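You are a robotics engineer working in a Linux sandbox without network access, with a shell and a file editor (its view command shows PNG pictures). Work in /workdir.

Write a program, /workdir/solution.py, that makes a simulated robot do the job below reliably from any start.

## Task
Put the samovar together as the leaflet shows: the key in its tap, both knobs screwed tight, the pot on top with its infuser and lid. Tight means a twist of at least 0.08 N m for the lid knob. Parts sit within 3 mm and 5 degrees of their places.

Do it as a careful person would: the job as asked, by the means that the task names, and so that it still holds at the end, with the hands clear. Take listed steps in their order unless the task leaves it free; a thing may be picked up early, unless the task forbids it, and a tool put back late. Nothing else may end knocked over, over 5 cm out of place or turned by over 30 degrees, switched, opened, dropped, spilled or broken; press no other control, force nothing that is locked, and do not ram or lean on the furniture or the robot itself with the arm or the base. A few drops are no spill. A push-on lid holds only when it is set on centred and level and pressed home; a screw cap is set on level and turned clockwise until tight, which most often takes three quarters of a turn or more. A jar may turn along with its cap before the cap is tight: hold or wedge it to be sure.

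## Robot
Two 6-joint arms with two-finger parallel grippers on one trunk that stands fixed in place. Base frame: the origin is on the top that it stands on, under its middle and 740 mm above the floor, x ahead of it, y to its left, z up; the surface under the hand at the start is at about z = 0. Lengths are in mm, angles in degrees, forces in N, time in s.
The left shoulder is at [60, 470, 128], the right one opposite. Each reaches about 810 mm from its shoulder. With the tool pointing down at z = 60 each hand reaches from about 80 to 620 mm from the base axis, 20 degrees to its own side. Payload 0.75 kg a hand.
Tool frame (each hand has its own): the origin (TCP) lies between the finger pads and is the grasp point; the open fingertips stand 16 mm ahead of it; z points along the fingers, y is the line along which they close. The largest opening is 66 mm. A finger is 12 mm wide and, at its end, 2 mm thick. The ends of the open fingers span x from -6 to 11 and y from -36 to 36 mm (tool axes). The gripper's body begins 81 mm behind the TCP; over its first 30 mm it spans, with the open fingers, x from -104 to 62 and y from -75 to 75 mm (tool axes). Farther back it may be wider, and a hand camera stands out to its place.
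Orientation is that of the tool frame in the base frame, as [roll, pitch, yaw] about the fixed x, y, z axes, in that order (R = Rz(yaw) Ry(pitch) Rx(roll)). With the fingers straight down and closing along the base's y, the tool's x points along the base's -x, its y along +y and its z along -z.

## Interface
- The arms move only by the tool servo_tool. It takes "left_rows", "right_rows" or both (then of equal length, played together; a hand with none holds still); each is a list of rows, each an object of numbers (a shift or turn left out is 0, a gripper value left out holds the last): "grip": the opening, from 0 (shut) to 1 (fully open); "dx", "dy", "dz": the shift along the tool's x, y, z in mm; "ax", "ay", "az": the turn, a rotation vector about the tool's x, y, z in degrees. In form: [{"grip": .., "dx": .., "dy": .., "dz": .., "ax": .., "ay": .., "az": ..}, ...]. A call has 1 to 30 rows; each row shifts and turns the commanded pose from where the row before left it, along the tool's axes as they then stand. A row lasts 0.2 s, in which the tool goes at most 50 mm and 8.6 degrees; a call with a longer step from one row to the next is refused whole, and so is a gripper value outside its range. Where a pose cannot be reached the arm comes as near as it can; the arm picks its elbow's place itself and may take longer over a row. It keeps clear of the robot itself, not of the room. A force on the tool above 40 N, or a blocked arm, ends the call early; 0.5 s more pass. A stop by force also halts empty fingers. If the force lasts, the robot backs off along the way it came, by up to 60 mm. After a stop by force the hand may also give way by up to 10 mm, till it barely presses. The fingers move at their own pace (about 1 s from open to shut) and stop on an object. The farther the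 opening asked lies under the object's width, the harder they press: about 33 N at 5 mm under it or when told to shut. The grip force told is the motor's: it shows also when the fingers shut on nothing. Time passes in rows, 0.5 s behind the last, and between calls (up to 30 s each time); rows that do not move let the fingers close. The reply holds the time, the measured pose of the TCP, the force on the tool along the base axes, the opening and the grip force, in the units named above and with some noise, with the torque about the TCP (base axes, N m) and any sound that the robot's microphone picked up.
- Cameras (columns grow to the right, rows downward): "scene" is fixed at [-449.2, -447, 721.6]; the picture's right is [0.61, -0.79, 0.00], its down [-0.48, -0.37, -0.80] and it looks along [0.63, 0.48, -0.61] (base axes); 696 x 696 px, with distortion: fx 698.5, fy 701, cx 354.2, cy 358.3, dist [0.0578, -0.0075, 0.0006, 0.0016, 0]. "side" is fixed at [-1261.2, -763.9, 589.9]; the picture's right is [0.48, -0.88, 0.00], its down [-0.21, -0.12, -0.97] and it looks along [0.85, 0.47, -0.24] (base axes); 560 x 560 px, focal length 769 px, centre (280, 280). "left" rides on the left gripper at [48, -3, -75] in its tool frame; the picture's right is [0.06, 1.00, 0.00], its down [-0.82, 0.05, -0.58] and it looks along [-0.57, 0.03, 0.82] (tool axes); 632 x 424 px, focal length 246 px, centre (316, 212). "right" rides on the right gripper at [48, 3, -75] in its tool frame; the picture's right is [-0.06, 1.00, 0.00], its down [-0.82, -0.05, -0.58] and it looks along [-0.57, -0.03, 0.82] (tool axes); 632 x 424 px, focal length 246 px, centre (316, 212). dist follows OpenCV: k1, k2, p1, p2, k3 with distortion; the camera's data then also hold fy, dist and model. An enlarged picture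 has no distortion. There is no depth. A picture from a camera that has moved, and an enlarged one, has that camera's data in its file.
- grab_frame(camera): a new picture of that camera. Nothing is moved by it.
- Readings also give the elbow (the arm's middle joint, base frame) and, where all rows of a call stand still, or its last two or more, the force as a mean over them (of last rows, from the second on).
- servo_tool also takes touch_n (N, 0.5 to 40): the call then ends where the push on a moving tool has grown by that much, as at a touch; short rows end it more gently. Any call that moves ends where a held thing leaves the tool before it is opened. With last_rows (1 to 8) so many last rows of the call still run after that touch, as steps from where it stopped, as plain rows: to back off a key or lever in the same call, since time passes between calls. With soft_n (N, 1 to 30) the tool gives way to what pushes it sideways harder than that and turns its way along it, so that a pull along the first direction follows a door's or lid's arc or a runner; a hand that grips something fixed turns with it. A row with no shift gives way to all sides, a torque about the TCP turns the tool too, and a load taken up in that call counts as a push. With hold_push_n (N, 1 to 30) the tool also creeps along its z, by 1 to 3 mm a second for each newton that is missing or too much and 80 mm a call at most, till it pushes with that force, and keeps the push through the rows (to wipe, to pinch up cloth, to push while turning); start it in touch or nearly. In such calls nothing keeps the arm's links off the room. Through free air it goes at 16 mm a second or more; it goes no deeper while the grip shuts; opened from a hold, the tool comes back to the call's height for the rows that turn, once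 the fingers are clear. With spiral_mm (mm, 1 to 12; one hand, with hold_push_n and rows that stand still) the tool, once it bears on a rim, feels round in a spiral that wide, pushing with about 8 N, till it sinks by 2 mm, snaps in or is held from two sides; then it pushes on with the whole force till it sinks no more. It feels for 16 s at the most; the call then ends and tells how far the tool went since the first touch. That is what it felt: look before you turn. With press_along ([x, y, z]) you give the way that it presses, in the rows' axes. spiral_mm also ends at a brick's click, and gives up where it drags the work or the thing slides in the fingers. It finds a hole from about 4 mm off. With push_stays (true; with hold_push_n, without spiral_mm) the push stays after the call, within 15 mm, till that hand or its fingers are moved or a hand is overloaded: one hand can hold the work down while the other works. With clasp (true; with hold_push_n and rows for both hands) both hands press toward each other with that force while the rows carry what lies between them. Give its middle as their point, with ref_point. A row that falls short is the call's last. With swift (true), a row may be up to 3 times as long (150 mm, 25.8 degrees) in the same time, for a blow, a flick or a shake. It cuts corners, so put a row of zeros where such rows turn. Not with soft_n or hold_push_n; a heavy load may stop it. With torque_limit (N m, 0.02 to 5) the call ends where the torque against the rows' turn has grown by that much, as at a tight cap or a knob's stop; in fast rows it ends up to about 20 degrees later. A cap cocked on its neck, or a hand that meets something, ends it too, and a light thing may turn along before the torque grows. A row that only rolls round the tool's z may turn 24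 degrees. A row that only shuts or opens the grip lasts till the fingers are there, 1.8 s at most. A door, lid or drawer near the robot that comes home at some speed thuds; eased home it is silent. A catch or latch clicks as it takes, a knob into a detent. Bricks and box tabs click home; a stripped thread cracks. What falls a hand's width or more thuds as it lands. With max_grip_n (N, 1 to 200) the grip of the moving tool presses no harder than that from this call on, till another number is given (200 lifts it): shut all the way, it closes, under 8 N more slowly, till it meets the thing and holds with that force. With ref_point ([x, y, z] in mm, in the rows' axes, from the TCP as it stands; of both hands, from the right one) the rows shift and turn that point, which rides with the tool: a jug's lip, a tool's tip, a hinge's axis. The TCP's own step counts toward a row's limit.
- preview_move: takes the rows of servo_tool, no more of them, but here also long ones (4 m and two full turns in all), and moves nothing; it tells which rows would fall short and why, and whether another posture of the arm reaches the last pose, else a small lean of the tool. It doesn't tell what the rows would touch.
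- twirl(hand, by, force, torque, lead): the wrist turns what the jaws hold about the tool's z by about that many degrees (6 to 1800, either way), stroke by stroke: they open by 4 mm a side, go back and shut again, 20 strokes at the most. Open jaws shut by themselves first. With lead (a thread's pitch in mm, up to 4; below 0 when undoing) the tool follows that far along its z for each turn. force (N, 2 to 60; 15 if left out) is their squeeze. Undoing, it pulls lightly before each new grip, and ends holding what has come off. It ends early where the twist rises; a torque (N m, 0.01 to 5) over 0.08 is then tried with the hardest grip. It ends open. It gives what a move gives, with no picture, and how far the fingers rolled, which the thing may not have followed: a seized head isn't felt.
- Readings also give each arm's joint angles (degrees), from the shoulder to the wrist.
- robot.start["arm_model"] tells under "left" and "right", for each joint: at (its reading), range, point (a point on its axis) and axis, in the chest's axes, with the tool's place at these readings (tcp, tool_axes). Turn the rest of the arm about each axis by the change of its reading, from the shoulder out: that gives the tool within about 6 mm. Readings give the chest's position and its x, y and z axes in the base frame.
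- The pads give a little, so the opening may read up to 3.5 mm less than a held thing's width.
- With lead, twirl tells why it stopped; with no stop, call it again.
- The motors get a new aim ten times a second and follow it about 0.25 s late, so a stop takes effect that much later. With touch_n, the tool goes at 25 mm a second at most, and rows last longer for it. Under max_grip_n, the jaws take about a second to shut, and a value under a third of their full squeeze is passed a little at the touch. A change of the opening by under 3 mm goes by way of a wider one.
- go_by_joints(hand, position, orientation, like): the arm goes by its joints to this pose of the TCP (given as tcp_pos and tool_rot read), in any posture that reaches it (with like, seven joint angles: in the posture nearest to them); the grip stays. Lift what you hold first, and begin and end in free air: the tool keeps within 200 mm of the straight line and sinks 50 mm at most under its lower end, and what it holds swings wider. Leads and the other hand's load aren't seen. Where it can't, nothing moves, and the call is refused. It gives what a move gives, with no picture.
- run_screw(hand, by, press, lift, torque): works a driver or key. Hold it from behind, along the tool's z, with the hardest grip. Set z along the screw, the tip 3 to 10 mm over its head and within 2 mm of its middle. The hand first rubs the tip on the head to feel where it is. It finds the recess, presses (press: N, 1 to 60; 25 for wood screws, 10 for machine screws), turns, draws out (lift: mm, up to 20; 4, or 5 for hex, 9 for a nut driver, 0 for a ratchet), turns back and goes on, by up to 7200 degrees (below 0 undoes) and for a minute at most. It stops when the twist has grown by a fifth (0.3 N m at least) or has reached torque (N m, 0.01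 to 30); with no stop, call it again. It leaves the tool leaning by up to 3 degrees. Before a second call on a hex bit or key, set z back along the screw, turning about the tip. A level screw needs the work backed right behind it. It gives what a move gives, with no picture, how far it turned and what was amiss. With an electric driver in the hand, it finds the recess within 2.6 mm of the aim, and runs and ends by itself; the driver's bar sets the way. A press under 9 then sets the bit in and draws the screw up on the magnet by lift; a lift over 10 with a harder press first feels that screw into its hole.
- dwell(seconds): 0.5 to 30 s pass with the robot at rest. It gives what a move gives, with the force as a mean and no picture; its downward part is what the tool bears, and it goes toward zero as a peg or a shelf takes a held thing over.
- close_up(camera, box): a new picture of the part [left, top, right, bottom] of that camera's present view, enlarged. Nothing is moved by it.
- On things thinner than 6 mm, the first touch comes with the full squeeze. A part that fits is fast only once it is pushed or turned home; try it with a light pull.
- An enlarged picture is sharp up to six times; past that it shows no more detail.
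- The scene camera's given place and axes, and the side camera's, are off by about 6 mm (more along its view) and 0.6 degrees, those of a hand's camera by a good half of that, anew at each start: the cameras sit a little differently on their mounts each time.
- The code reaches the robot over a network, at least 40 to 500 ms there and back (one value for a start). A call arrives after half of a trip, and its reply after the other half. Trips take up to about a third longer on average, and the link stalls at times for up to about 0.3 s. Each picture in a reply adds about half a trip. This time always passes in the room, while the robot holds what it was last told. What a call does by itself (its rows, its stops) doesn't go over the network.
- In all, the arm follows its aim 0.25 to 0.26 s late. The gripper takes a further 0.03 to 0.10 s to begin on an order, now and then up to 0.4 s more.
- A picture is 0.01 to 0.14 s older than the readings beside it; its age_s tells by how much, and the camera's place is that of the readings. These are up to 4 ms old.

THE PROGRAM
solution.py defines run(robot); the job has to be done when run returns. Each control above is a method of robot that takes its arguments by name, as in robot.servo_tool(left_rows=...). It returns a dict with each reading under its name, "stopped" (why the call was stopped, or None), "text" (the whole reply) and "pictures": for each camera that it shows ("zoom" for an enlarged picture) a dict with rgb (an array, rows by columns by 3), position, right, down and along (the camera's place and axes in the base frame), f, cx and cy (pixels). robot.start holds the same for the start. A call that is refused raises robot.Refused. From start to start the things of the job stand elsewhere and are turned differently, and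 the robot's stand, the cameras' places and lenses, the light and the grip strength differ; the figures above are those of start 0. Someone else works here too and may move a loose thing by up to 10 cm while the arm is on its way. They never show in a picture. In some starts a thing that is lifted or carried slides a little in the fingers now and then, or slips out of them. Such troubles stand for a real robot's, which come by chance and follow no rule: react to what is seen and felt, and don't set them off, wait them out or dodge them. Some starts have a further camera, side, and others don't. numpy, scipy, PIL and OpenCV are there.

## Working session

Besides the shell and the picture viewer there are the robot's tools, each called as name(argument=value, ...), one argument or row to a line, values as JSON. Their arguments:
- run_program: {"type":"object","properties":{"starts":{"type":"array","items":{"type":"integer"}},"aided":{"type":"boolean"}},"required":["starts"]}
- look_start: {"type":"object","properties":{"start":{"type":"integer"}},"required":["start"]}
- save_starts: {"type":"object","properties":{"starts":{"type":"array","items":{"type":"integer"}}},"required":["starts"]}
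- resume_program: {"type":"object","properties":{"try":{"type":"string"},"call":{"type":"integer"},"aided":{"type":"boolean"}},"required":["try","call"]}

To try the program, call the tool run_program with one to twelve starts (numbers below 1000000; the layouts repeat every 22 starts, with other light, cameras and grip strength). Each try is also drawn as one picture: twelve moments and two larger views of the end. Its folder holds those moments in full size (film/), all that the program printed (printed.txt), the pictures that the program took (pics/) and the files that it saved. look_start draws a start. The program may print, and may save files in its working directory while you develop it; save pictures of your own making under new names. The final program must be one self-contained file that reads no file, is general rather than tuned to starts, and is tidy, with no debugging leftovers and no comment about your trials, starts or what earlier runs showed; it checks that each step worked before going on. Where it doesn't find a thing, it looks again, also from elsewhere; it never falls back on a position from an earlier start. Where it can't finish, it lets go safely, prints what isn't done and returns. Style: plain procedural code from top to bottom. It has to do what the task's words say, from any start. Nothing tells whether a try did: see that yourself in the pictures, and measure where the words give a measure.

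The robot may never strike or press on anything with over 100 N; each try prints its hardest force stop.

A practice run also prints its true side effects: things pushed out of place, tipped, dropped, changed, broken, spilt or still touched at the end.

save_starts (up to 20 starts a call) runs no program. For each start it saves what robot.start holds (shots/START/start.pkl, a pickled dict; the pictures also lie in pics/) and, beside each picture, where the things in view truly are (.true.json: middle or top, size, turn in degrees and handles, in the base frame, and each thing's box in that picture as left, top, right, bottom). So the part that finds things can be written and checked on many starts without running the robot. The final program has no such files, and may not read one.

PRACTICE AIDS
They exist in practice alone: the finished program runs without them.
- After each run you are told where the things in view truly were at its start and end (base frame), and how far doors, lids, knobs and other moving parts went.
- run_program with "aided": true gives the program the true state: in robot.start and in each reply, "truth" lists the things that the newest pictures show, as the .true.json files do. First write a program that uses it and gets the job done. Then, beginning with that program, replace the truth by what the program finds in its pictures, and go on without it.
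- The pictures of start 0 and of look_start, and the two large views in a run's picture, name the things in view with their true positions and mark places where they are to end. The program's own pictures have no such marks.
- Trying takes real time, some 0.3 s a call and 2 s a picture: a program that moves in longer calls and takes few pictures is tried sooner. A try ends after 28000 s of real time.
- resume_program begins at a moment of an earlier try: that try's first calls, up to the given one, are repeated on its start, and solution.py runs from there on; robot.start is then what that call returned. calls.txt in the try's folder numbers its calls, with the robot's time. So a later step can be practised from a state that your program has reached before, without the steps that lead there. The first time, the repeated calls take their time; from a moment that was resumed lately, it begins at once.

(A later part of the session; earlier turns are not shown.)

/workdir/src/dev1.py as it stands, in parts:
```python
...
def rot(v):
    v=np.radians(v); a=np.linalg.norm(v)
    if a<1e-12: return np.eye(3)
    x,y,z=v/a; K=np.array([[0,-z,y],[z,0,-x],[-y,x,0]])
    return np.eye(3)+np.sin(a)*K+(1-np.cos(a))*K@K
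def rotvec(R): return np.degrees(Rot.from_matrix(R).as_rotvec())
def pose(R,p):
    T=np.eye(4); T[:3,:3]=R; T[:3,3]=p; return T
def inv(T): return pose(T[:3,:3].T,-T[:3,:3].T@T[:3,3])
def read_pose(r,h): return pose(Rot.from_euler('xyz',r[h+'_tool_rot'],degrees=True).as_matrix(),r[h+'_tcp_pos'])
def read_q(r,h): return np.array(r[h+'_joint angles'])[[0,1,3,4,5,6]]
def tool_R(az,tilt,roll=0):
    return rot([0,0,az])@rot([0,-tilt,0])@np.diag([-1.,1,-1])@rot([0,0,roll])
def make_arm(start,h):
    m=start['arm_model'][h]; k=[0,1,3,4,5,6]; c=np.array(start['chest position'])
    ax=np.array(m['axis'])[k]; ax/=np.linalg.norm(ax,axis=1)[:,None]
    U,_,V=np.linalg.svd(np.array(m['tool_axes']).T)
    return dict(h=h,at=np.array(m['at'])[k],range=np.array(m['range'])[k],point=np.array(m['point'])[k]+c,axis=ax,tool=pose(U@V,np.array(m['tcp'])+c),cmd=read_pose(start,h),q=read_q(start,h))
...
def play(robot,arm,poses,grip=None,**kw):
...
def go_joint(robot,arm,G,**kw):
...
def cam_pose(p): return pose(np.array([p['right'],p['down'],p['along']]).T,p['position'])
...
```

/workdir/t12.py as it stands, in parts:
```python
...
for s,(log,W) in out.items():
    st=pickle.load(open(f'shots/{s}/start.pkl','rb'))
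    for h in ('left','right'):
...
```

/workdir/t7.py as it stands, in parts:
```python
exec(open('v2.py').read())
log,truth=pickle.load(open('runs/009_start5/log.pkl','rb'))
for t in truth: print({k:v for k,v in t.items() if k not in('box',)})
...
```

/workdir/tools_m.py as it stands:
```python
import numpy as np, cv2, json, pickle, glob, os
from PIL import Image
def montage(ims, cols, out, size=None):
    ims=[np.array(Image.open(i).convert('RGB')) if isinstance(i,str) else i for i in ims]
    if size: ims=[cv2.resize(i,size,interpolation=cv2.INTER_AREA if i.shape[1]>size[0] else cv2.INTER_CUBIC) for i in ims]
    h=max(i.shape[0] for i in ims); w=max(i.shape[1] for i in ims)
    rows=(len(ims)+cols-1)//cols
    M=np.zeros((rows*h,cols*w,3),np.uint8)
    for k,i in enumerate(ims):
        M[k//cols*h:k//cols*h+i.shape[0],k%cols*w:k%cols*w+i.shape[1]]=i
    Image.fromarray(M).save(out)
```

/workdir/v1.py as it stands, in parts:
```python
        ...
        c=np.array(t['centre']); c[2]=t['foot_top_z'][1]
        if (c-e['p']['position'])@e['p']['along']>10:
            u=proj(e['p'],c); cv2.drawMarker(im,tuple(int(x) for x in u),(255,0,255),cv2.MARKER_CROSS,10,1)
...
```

View /workdir/v/a.png

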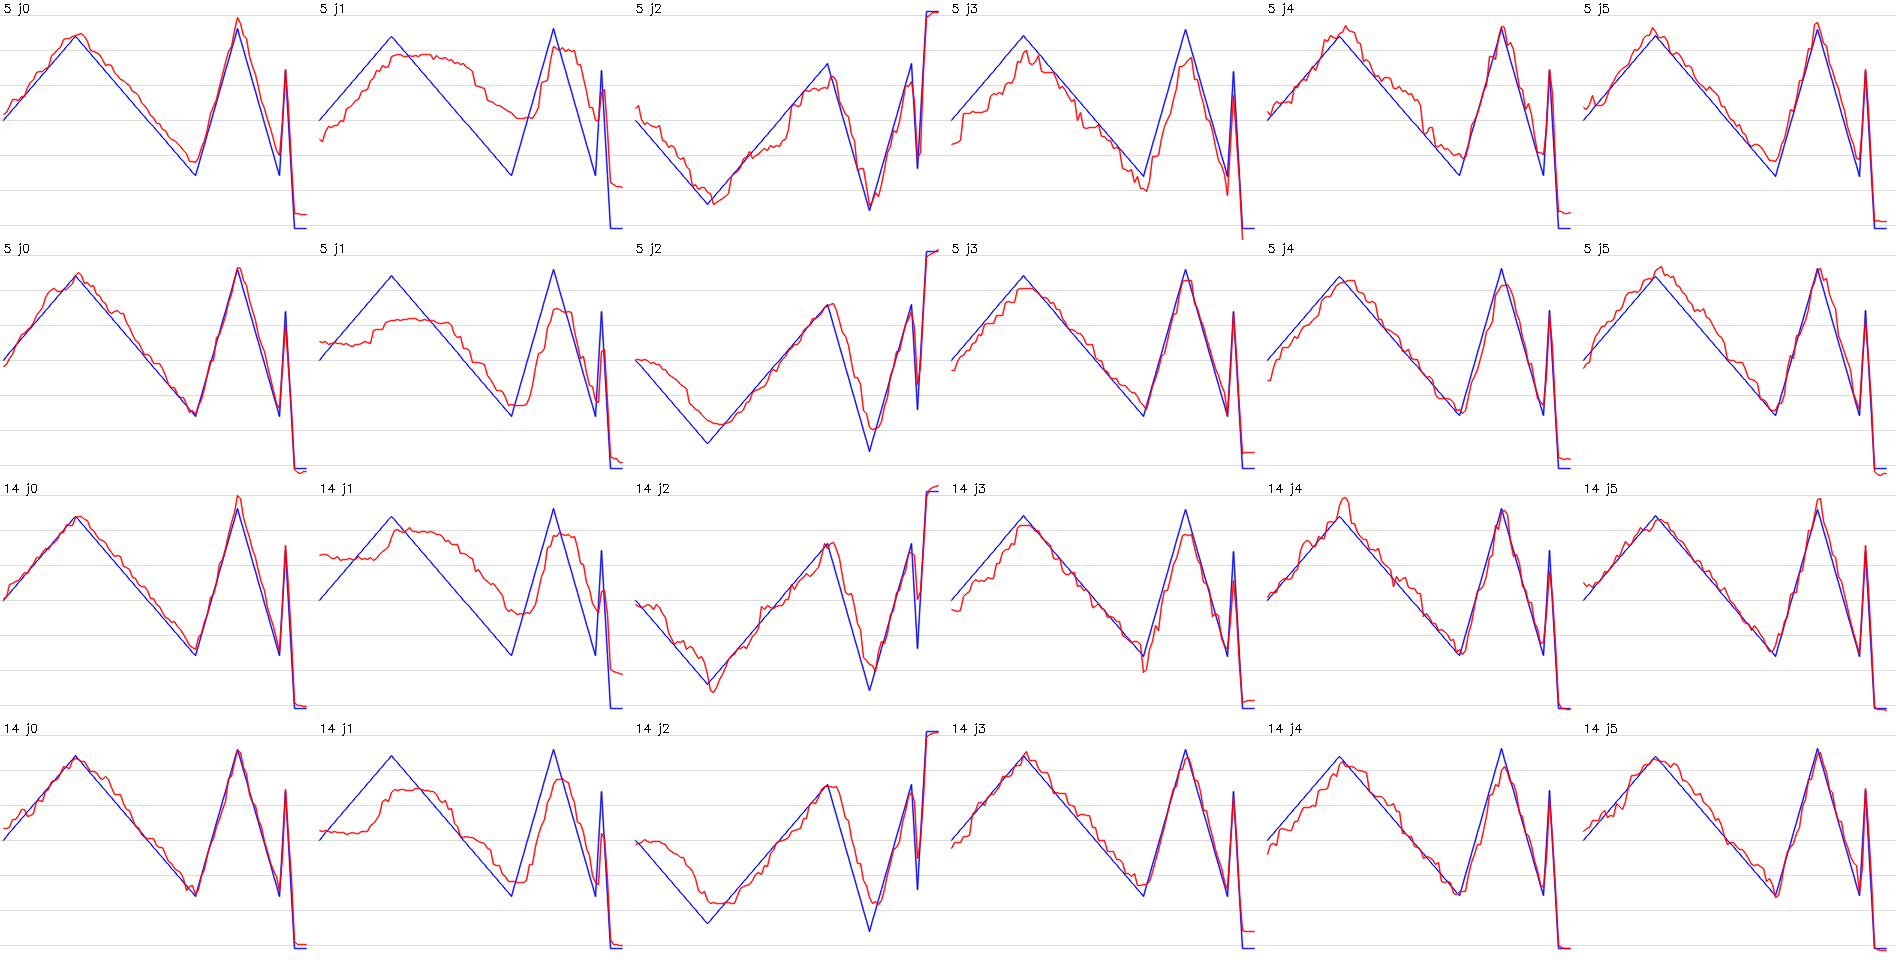

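```bash
cd /workdir && head -c 900 runs/009_start5/calls.txt; echo; cat > t14.py <<'E'
exec(open('v2.py').read())
R=[]
for s in range(40):
    st=pickle.load(open(f'shots/{s}/start.pkl','rb'))
    for h in ('left','right'):
        a=make_arm(st,h); P=a['point']; R.append(np.r_[np.abs(P[1]),np.linalg.norm(P[2]-P[1]),np.linalg.norm(P[4]-P[2]),np.linalg.norm(a['tool'][:3,3]-P[4]),a['range'].ravel()])
R=np.array(R); print(R.mean(0),R.std(0)); print(st.keys()); print(st['arm_model']['left']['range'],st['arm_model']['right']['range'])
def ik2(G,sh):
    w=G[:3,3]-200*G[:3,2]-sh; a,b=305.9,300
    e=np.arccos((w@w-a*a-b*b)/(2*a*b)); s=np.arctan2(np.hypot(*w[:2]),w[2])-np.arctan2(b*np.sin(e),a+b*np.cos(e)); az=np.arctan2(w[1],w[0])
    Mx=(rot([0,0,np.degrees(az)])@rot([0,np.degrees(s+e),0])).T@G[:3,:3]
    return np.degrees([az,s,e,np.arctan2(Mx[1,2],Mx[0,2]),np.arccos(Mx[2,2]),np.arctan2(Mx[2,1],-Mx[2,0])])
log,_=pickle.load(open('runs/009_start5/log.pkl','rb'))
for l in log[1::8]:
    h=l['h']; print(h,ik2(read_pose(l['r'],h),np.array([60,470 if h=='left' else -470,128])),read_q(l['r'],h),(inv(read_pose(l['r'],h))@cam_pose(l['p']))[:3,3])
print(repr(log[0]['p']['right'][0]),repr(log[0]['p']['position'][0]),log[0]['r']['left_tool_rot'])
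for h in ('left','right'):
    E=np.array([np.r_[(X:=inv(read_pose(l['r'],h))@cam_pose(l['p']))[:3,3],rotvec(X[:3,:3])] for l in log if l['h']==h]); print(E.mean(0),E.std(0))
E
python t14.py
```

```text
1 1.8 s servo_tool
2 4.3 s servo_tool
3 4.4 s grab_frame
4 5.3 s servo_tool
5 6.4 s dwell
6 6.6 s close_up
7 7.8 s servo_tool
8 8.9 s dwell
9 9.1 s close_up
10 10.3 s servo_tool
11 11.4 s dwell
12 11.5 s close_up
13 12.6 s servo_tool
14 13.7 s dwell
15 13.8 s close_up
16 15.5 s servo_tool
17 16.7 s dwell
18 16.8 s close_up
19 18.0 s servo_tool
20 18.1 s grab_frame
21 20.2 s servo_tool
22 20.3 s grab_frame
23 22.6 s servo_tool
24 22.7 s grab_frame
25 25.0 s servo_tool
26 25.1 s grab_frame
27 26.6 s servo_tool
28 26.7 s grab_frame
29 28.4 s servo_tool
30 28.6 s grab_frame
31 30.2 s servo_tool
32 30.4 s grab_frame
33 31.9 s servo_tool
34 32.0 s grab_frame
35 34.0 s servo_tool
36 34.1 s grab_frame
37 37.4 s servo_tool
38 37.5 s grab_frame
39 39.0 s servo_tool
40 39.1 s grab_frame
41 42.0 s servo_tool
42 42.1 s grab_frame
43 44.0 s servo_tool
44 44.1 s grab_frame
45 47.4 s servo_tool
46 47.6 
[  60.03  470.    128.01  305.89  300.    199.74 -175.    175.   -104.     70.      2.    178.   -175.    175.   -105.    126.   -175.    175.  ] [0.11 0.09 0.11 0.03 0.04 0.05 0.   0.   0.   0.   0.   0.   0.   0.   0.   0.   0.   0.  ]
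dict_keys(['stopped', 'text', 't', 'left_tcp_pos', 'left_tool_rot', 'left_ft_force', 'left_wrist_torque', 'left_finger_gap', 'left_gripper_force', 'left_joint angles', 'left_elbow', 'right_tcp_pos', 'right_tool_rot', 'right_ft_force', 'right_wrist_torque', 'right_finger_gap', 'right_gripper_force', 'right_joint angles', 'right_elbow', 'chest position', 'chest axes', 'pictures', 'arm_model'])
[[-175.0, 175.0], [-104.0, 70.0], [0.0, 0.0], [2.0, 178.0], [-175.0, 175.0], [-105.0, 126.0], [-175.0, 175.0]] [[-175.0, 175.0], [-104.0, 70.0], [0.0, 0.0], [2.0, 178.0], [-175.0, 175.0], [-105.0, 126.0], [-175.0, 175.0]]
left [-51.3  -29.61 127.    -4.37  70.58  11.14] [ 51.3 -40.8 138.2   4.4  70.6 -11.2] [ 48.13  -2.   -74.06]
left [-70.66 -26.87 117.34  -1.47  85.4   62.72] [ 70.7 -38.1 128.6   1.4  85.3 -62.7] [ 48.21  -3.01 -74.17]
left [-63.4   45.33  19.33  -0.79 112.57  50.85] [ 63.4  34.1  30.6   0.8 112.6 -50.9] [ 48.05  -2.44 -74.39]
right [ 53.21  -8.89 110.43  -4.04  72.08  61.53] [ 53.2 -20.1 121.7  -4.   72.1  61.5] [ 47.86   2.69 -74.58]
right [ 82.33  -3.42 102.86  -5.32  94.86  -5.09] [ 82.3 -14.7 114.1  -5.3  94.8  -5.2] [ 48.39   3.55 -75.01]
right [ 69.3   22.96  51.72   3.3   82.54 -65.13] [ 69.3  11.8  62.9   3.3  82.6 -65.2] [ 48.     3.03 -75.31]
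np.float64(0.8738) np.float64(128.9) [179.9, -0.1, 115.7]
[ 48.02  -2.54 -74.36 -28.08 -26.41  83.55] [0.47 0.34 0.33 0.1  0.06 0.09]
[ 48.52   2.99 -74.77 -26.92 -28.51  90.09] [0.53 0.55 0.36 0.12 0.09 0.14]
```

```bash
cd /workdir && cat src/dev1.py > solution.py && cat >> solution.py <<'E'
def run(robot):
    s=robot.start; A={h:make_arm(s,h) for h in ('left','right')}; h='right'; a=A[h]
    r=go_joint(robot,a,pose(tool_R(45,0),[200,-270,230])); print(r['t'],r[h+'_tcp_pos'],r[h+'_tool_rot'])
    for i in range(4):
        r=robot.close_up(camera=h,box=[100,50,400,250]); p=r['pictures']['zoom']; print('cam',p['position'],p['along']*100,p['age_s'],list(r.keys())[:6] if i==0 else '')
        r=robot.dwell(seconds=.5); print(r['t'],r[h+'_tcp_pos'],r[h+'_tool_rot'],read_q(r,h))
    for i in range(4):
        r=play(robot,a,[a['cmd']]); print(r['t'],r[h+'_tcp_pos'],r[h+'_tool_rot'],read_q(r,h))
    print(robot.close_up(camera=h,box=[100,50,400,250])['text'])
    for box in ([-50,-50,200,120],[100,100,200,200],[100.5,100.5,150.2,200.7]):
        try:
            p=robot.close_up(camera=h,box=box)['pictures']['zoom']; print(box,p['rgb'].shape,p['f'],p['cx'],p['cy'])
        except robot.Refused as e: print(e)
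    print(robot.preview_move(right_rows=[dict(dx=50,dz=100)])); 
E
```

```text
(no output)
```

run_program(
  starts=[5],
  aided=true,
)

```text
start 5: the program ran to its end; ended at 11 s after 18 calls; force stops 0; side effects: none; picture: runs/011_start5/film.png
truly, at the start (base frame, mm): brass samovar middle [202.0, 2.0, 92.0], turned -88.0 degrees; tap key middle [34.0, 212.0, 38.0], turned -92.0 degrees; samovar lid middle [186.0, 262.0, 26.0], turned -92.0 degrees; samovar crown middle [75.0, -297.0, 24.0], turned -90.0 degrees; flowered samovar pot middle [237.0, -264.0, 44.0], turned -90.0 degrees; tea infuser middle [131.0, -204.0, 26.0], turned -90.0 degrees; china pot lid middle [163.0, -331.0, 21.0], turned -90.0 degrees; lid knob middle [52.0, 327.0, 18.0], turned -92.0 degrees; lid knob middle [51.0, 272.0, 18.0], turned -92.0 degrees; green tray middle [155.0, -262.0, 7.0], turned -90.0 degrees; green tray middle [136.0, 264.0, 15.0], turned -92.0 degrees; samovar leaflet middle [491.0, 345.0, 133.0], turned -94.0 degrees
truly, at the end (base frame, mm): brass samovar middle [202.0, 2.0, 92.0], turned -88.0 degrees; tap key middle [34.0, 212.0, 38.0], turned -92.0 degrees; samovar lid middle [186.0, 262.0, 26.0], turned -92.0 degrees; samovar crown middle [75.0, -297.0, 24.0], turned -90.0 degrees; flowered samovar pot middle [237.0, -264.0, 44.0], turned -90.0 degrees; tea infuser middle [131.0, -204.0, 26.0], turned -90.0 degrees; china pot lid middle [163.0, -331.0, 21.0], turned -90.0 degrees; lid knob middle [52.0, 327.0, 18.0], turned -92.0 degrees; lid knob middle [51.0, 272.0, 18.0], turned -92.0 degrees; green tray middle [155.0, -262.0, 7.0], turned -90.0 degrees; green tray middle [136.0, 264.0, 15.0], turned -92.0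 degrees; samovar leaflet middle [491.0, 345.0, 133.0], turned -94.0 degrees
 -21.1 111.   -0.2  90.6  10.6]
cam [ 163.5 -299.3  305.4] [ 43.04  37.52 -82.09] 0.039 
7.0 [200.0, -267.6, 230.3] [-179.7, -0.3, -135.1] [ 55.5 -21.1 111.   -0.2  90.6  10.6]
7.9 [199.9, -267.6, 230.2] [-179.7, -0.3, -135.1] [ 55.6 -21.1 111.   -0.2  90.5  10.6]
8.7 [199.8, -267.7, 230.2] [-179.7, -0.3, -135.1] [ 55.6 -21.1 111.   -0.2  90.5  10.6]
9.5 [199.8, -267.7, 230.2] [-179.7, -0.3, -135.1] [ 55.6 -21.2 111.   -0.2  90.5  10.6]
10.3 [199.5, -267.5, 230.1] [-179.8, -0.3, -135.1] [ 55.6 -21.2 111.1  -0.1  90.5  10.6]
2.11 times; it has an f, cx and cy of its own
-50 is not a number from 0 to 632
[100, 100, 200, 200] (424, 632, 3) 1041.8 1019.8 474.9
[100.5, 100.5, 150.2, 200.7] (424, 632, 3) 1039.7 1122.7 471.8
{'stopped': None, 'text': 'every row is in reach', 'every row is in reach': '', 'truth': [{'name': 'brass samovar', 'centre': [202.0, 2.0, 92.0], 'size': [223.0, 231.0, 183.0], 'yaw': -88.0, 'tilt': 0, 'foot_top_z': [0.0, 183.0]}, {'name': 'tap key', 'centre': [34.0, 212.0, 38.0], 'size': [34.0, 20.0, 59.0], 'yaw': -92.0, 'tilt': 0, 'foot_top_z': [8.0, 67.0]}, {'name': 'samovar lid', 'centre': [186.0, 262.0, 26.0], 'size': [146.0, 146.0, 43.0], 'yaw': -92.0, 'tilt': 0, 'foot_top_z': [4.0, 47.0]}, {'name': 'samovar crown', 'centre': [75.0, -297.0, 24.0], 'size': [81.0, 81.0, 40.0], 'yaw': -90.0, 'tilt': 0, 'foot_top_z': [4.0, 44.0]}, {'name': 'flowered samovar pot', 'centre': [237.0, -264.0, 44.0], 'size': [154.0, 89.0, 80.0], 'yaw': -90.0, 'tilt': 0, 'foot_top_z': [4.0, 84.0]}, {'name': 'tea infuser', 'centre': [131.0, -204.0, 26.0], 'size': [54.0, 54.0, 44.0], 'yaw': -90.0, 'tilt': 0, 'foot_top_z': [4.0, 49.0]}, {'name': 'china pot lid', 'centre': [163.0, -331.0, 21.0], 'size': [55.0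, 55.0, 33.0], 'yaw': -90.0, 'tilt': 0, 'foot_top_z': [4.0, 37.0]}, {'name': 'lid knob', 'centre': [52.0, 327.0, 18.0], 'size': [22.0, 22.0, 28.0], 'yaw': -92.0, 'tilt': 0, 'foot_top_z': [4.0, 32.0]}, {'name': 'lid knob', 'centre': [51.0, 272.0, 18.0], 'size': [22.0, 22.0, 28.0], 'yaw': -92.0, 'tilt': 0, 'foot_top_z': [4.0, 32.0]}, {'name': 'green tray', 'centre': [155.0, -262.0, 7.0], 'size': [210.0, 290.0, 13.0], 'yaw': -90.0, 'tilt': 0, 'foot_top_z': [0.0, 13.0]}, {'name': 'green tray', 'centre': [136.0, 264.0, 15.0], 'size': [210.0, 290.0, 30.0], 'yaw': -92.0, 'tilt': 0, 'foot_top_z': [0.0, 30.0]}, {'name': 'samovar leaflet', 'centre': [491.0, 345.0, 133.0], 'size': [420.0, 193.0, 265.0], 'yaw': -94.0, 'tilt': 0, 'foot_top_z': [0.0, 265.0]}], 'pictures': {}}
```

```bash
cd /workdir && head -c 1400 runs/011_start5/printed.txt; cat > t15.py <<'E'
exec(open('v2.py').read())
for h in ('left','right'):
    E=[]
    for s in range(40):
        st=pickle.load(open(f'shots/{s}/start.pkl','rb')); X=inv(read_pose(st,h))@cam_pose(st['pictures'][h]); E.append(np.r_[X[:3,3],rotvec(X[:3,:3])])
    E=np.array(E); print(E.mean(0),E.std(0))
E
python t15.py
```

```text
1.9 [200.7, -266.6, 230.8] [-179.9, -0.4, -135.6]
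cam [ 163.9 -298.8  305.7] [ 43.05  37.5  -82.1 ] 0.03 ['stopped', 'text', '2.11 times; it has an f, cx and cy of its own', 'truth', 'pictures']
3.2 [200.3, -267.2, 230.5] [-179.8, -0.3, -135.2] [ 55.5 -21.  110.9  -0.2  90.6  10.6]
cam [ 163.7 -299.1  305.6] [ 43.06  37.52 -82.08] 0.048 
4.5 [200.2, -267.4, 230.4] [-179.7, -0.3, -135.2] [ 55.5 -21.1 110.9  -0.2  90.6  10.6]
cam [ 163.6 -299.2  305.5] [ 43.05  37.52 -82.09] 0.022 
5.7 [200.1, -267.5, 230.3] [-179.7, -0.3, -135.2] [ 55.5 -21.1 111.   -0.2  90.6  10.6]
cam [ 163.5 -299.3  305.4] [ 43.04  37.52 -82.09] 0.039 
7.0 [200.0, -267.6, 230.3] [-179.7, -0.3, -135.1] [ 55.5 -21.1 111.   -0.2  90.6  10.6]
7.9 [199.9, -267.6, 230.2] [-179.7, -0.3, -135.1] [ 55.6 -21.1 111.   -0.2  90.5  10.6]
8.7 [199.8, -267.7, 230.2] [-179.7, -0.3, -135.1] [ 55.6 -21.1 111.   -0.2  90.5  10.6]
9.5 [199.8, -267.7, 230.2] [-179.7, -0.3, -135.1] [ 55.6 -21.2 111.   -0.2  90.5  10.6]
10.3 [199.5, -267.5, 230.1] [-179.8, -0.3, -135.1] [ 55.6 -21.2 111.1  -0.1  90.5  10.6]
2.11 times; it has an f, cx and cy of its own
-50 is not a number from 0 to 632
[100, 100, 200, 200] (424, 632, 3) 1041.8 1019.8 474.9
[100.5, 100.5, 150.2, 200.7] (424, 632, 3) 1039.7 1122.7 471.8
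{'stopped': None, 'text': 'every row is in reach', 'every row is in reach': '', 'truth': [{'name': 'brass samovar', 'centre': [202.[ 47.99  -2.86 -74.29 -28.05 -26.46  83.65] [0.49 0.41 0.29 0.07 0.07 0.07]
[ 47.9    2.9  -74.78 -26.85 -28.53  90.22] [0.65 0.71 0.16 0.08 0.06 0.06]
```

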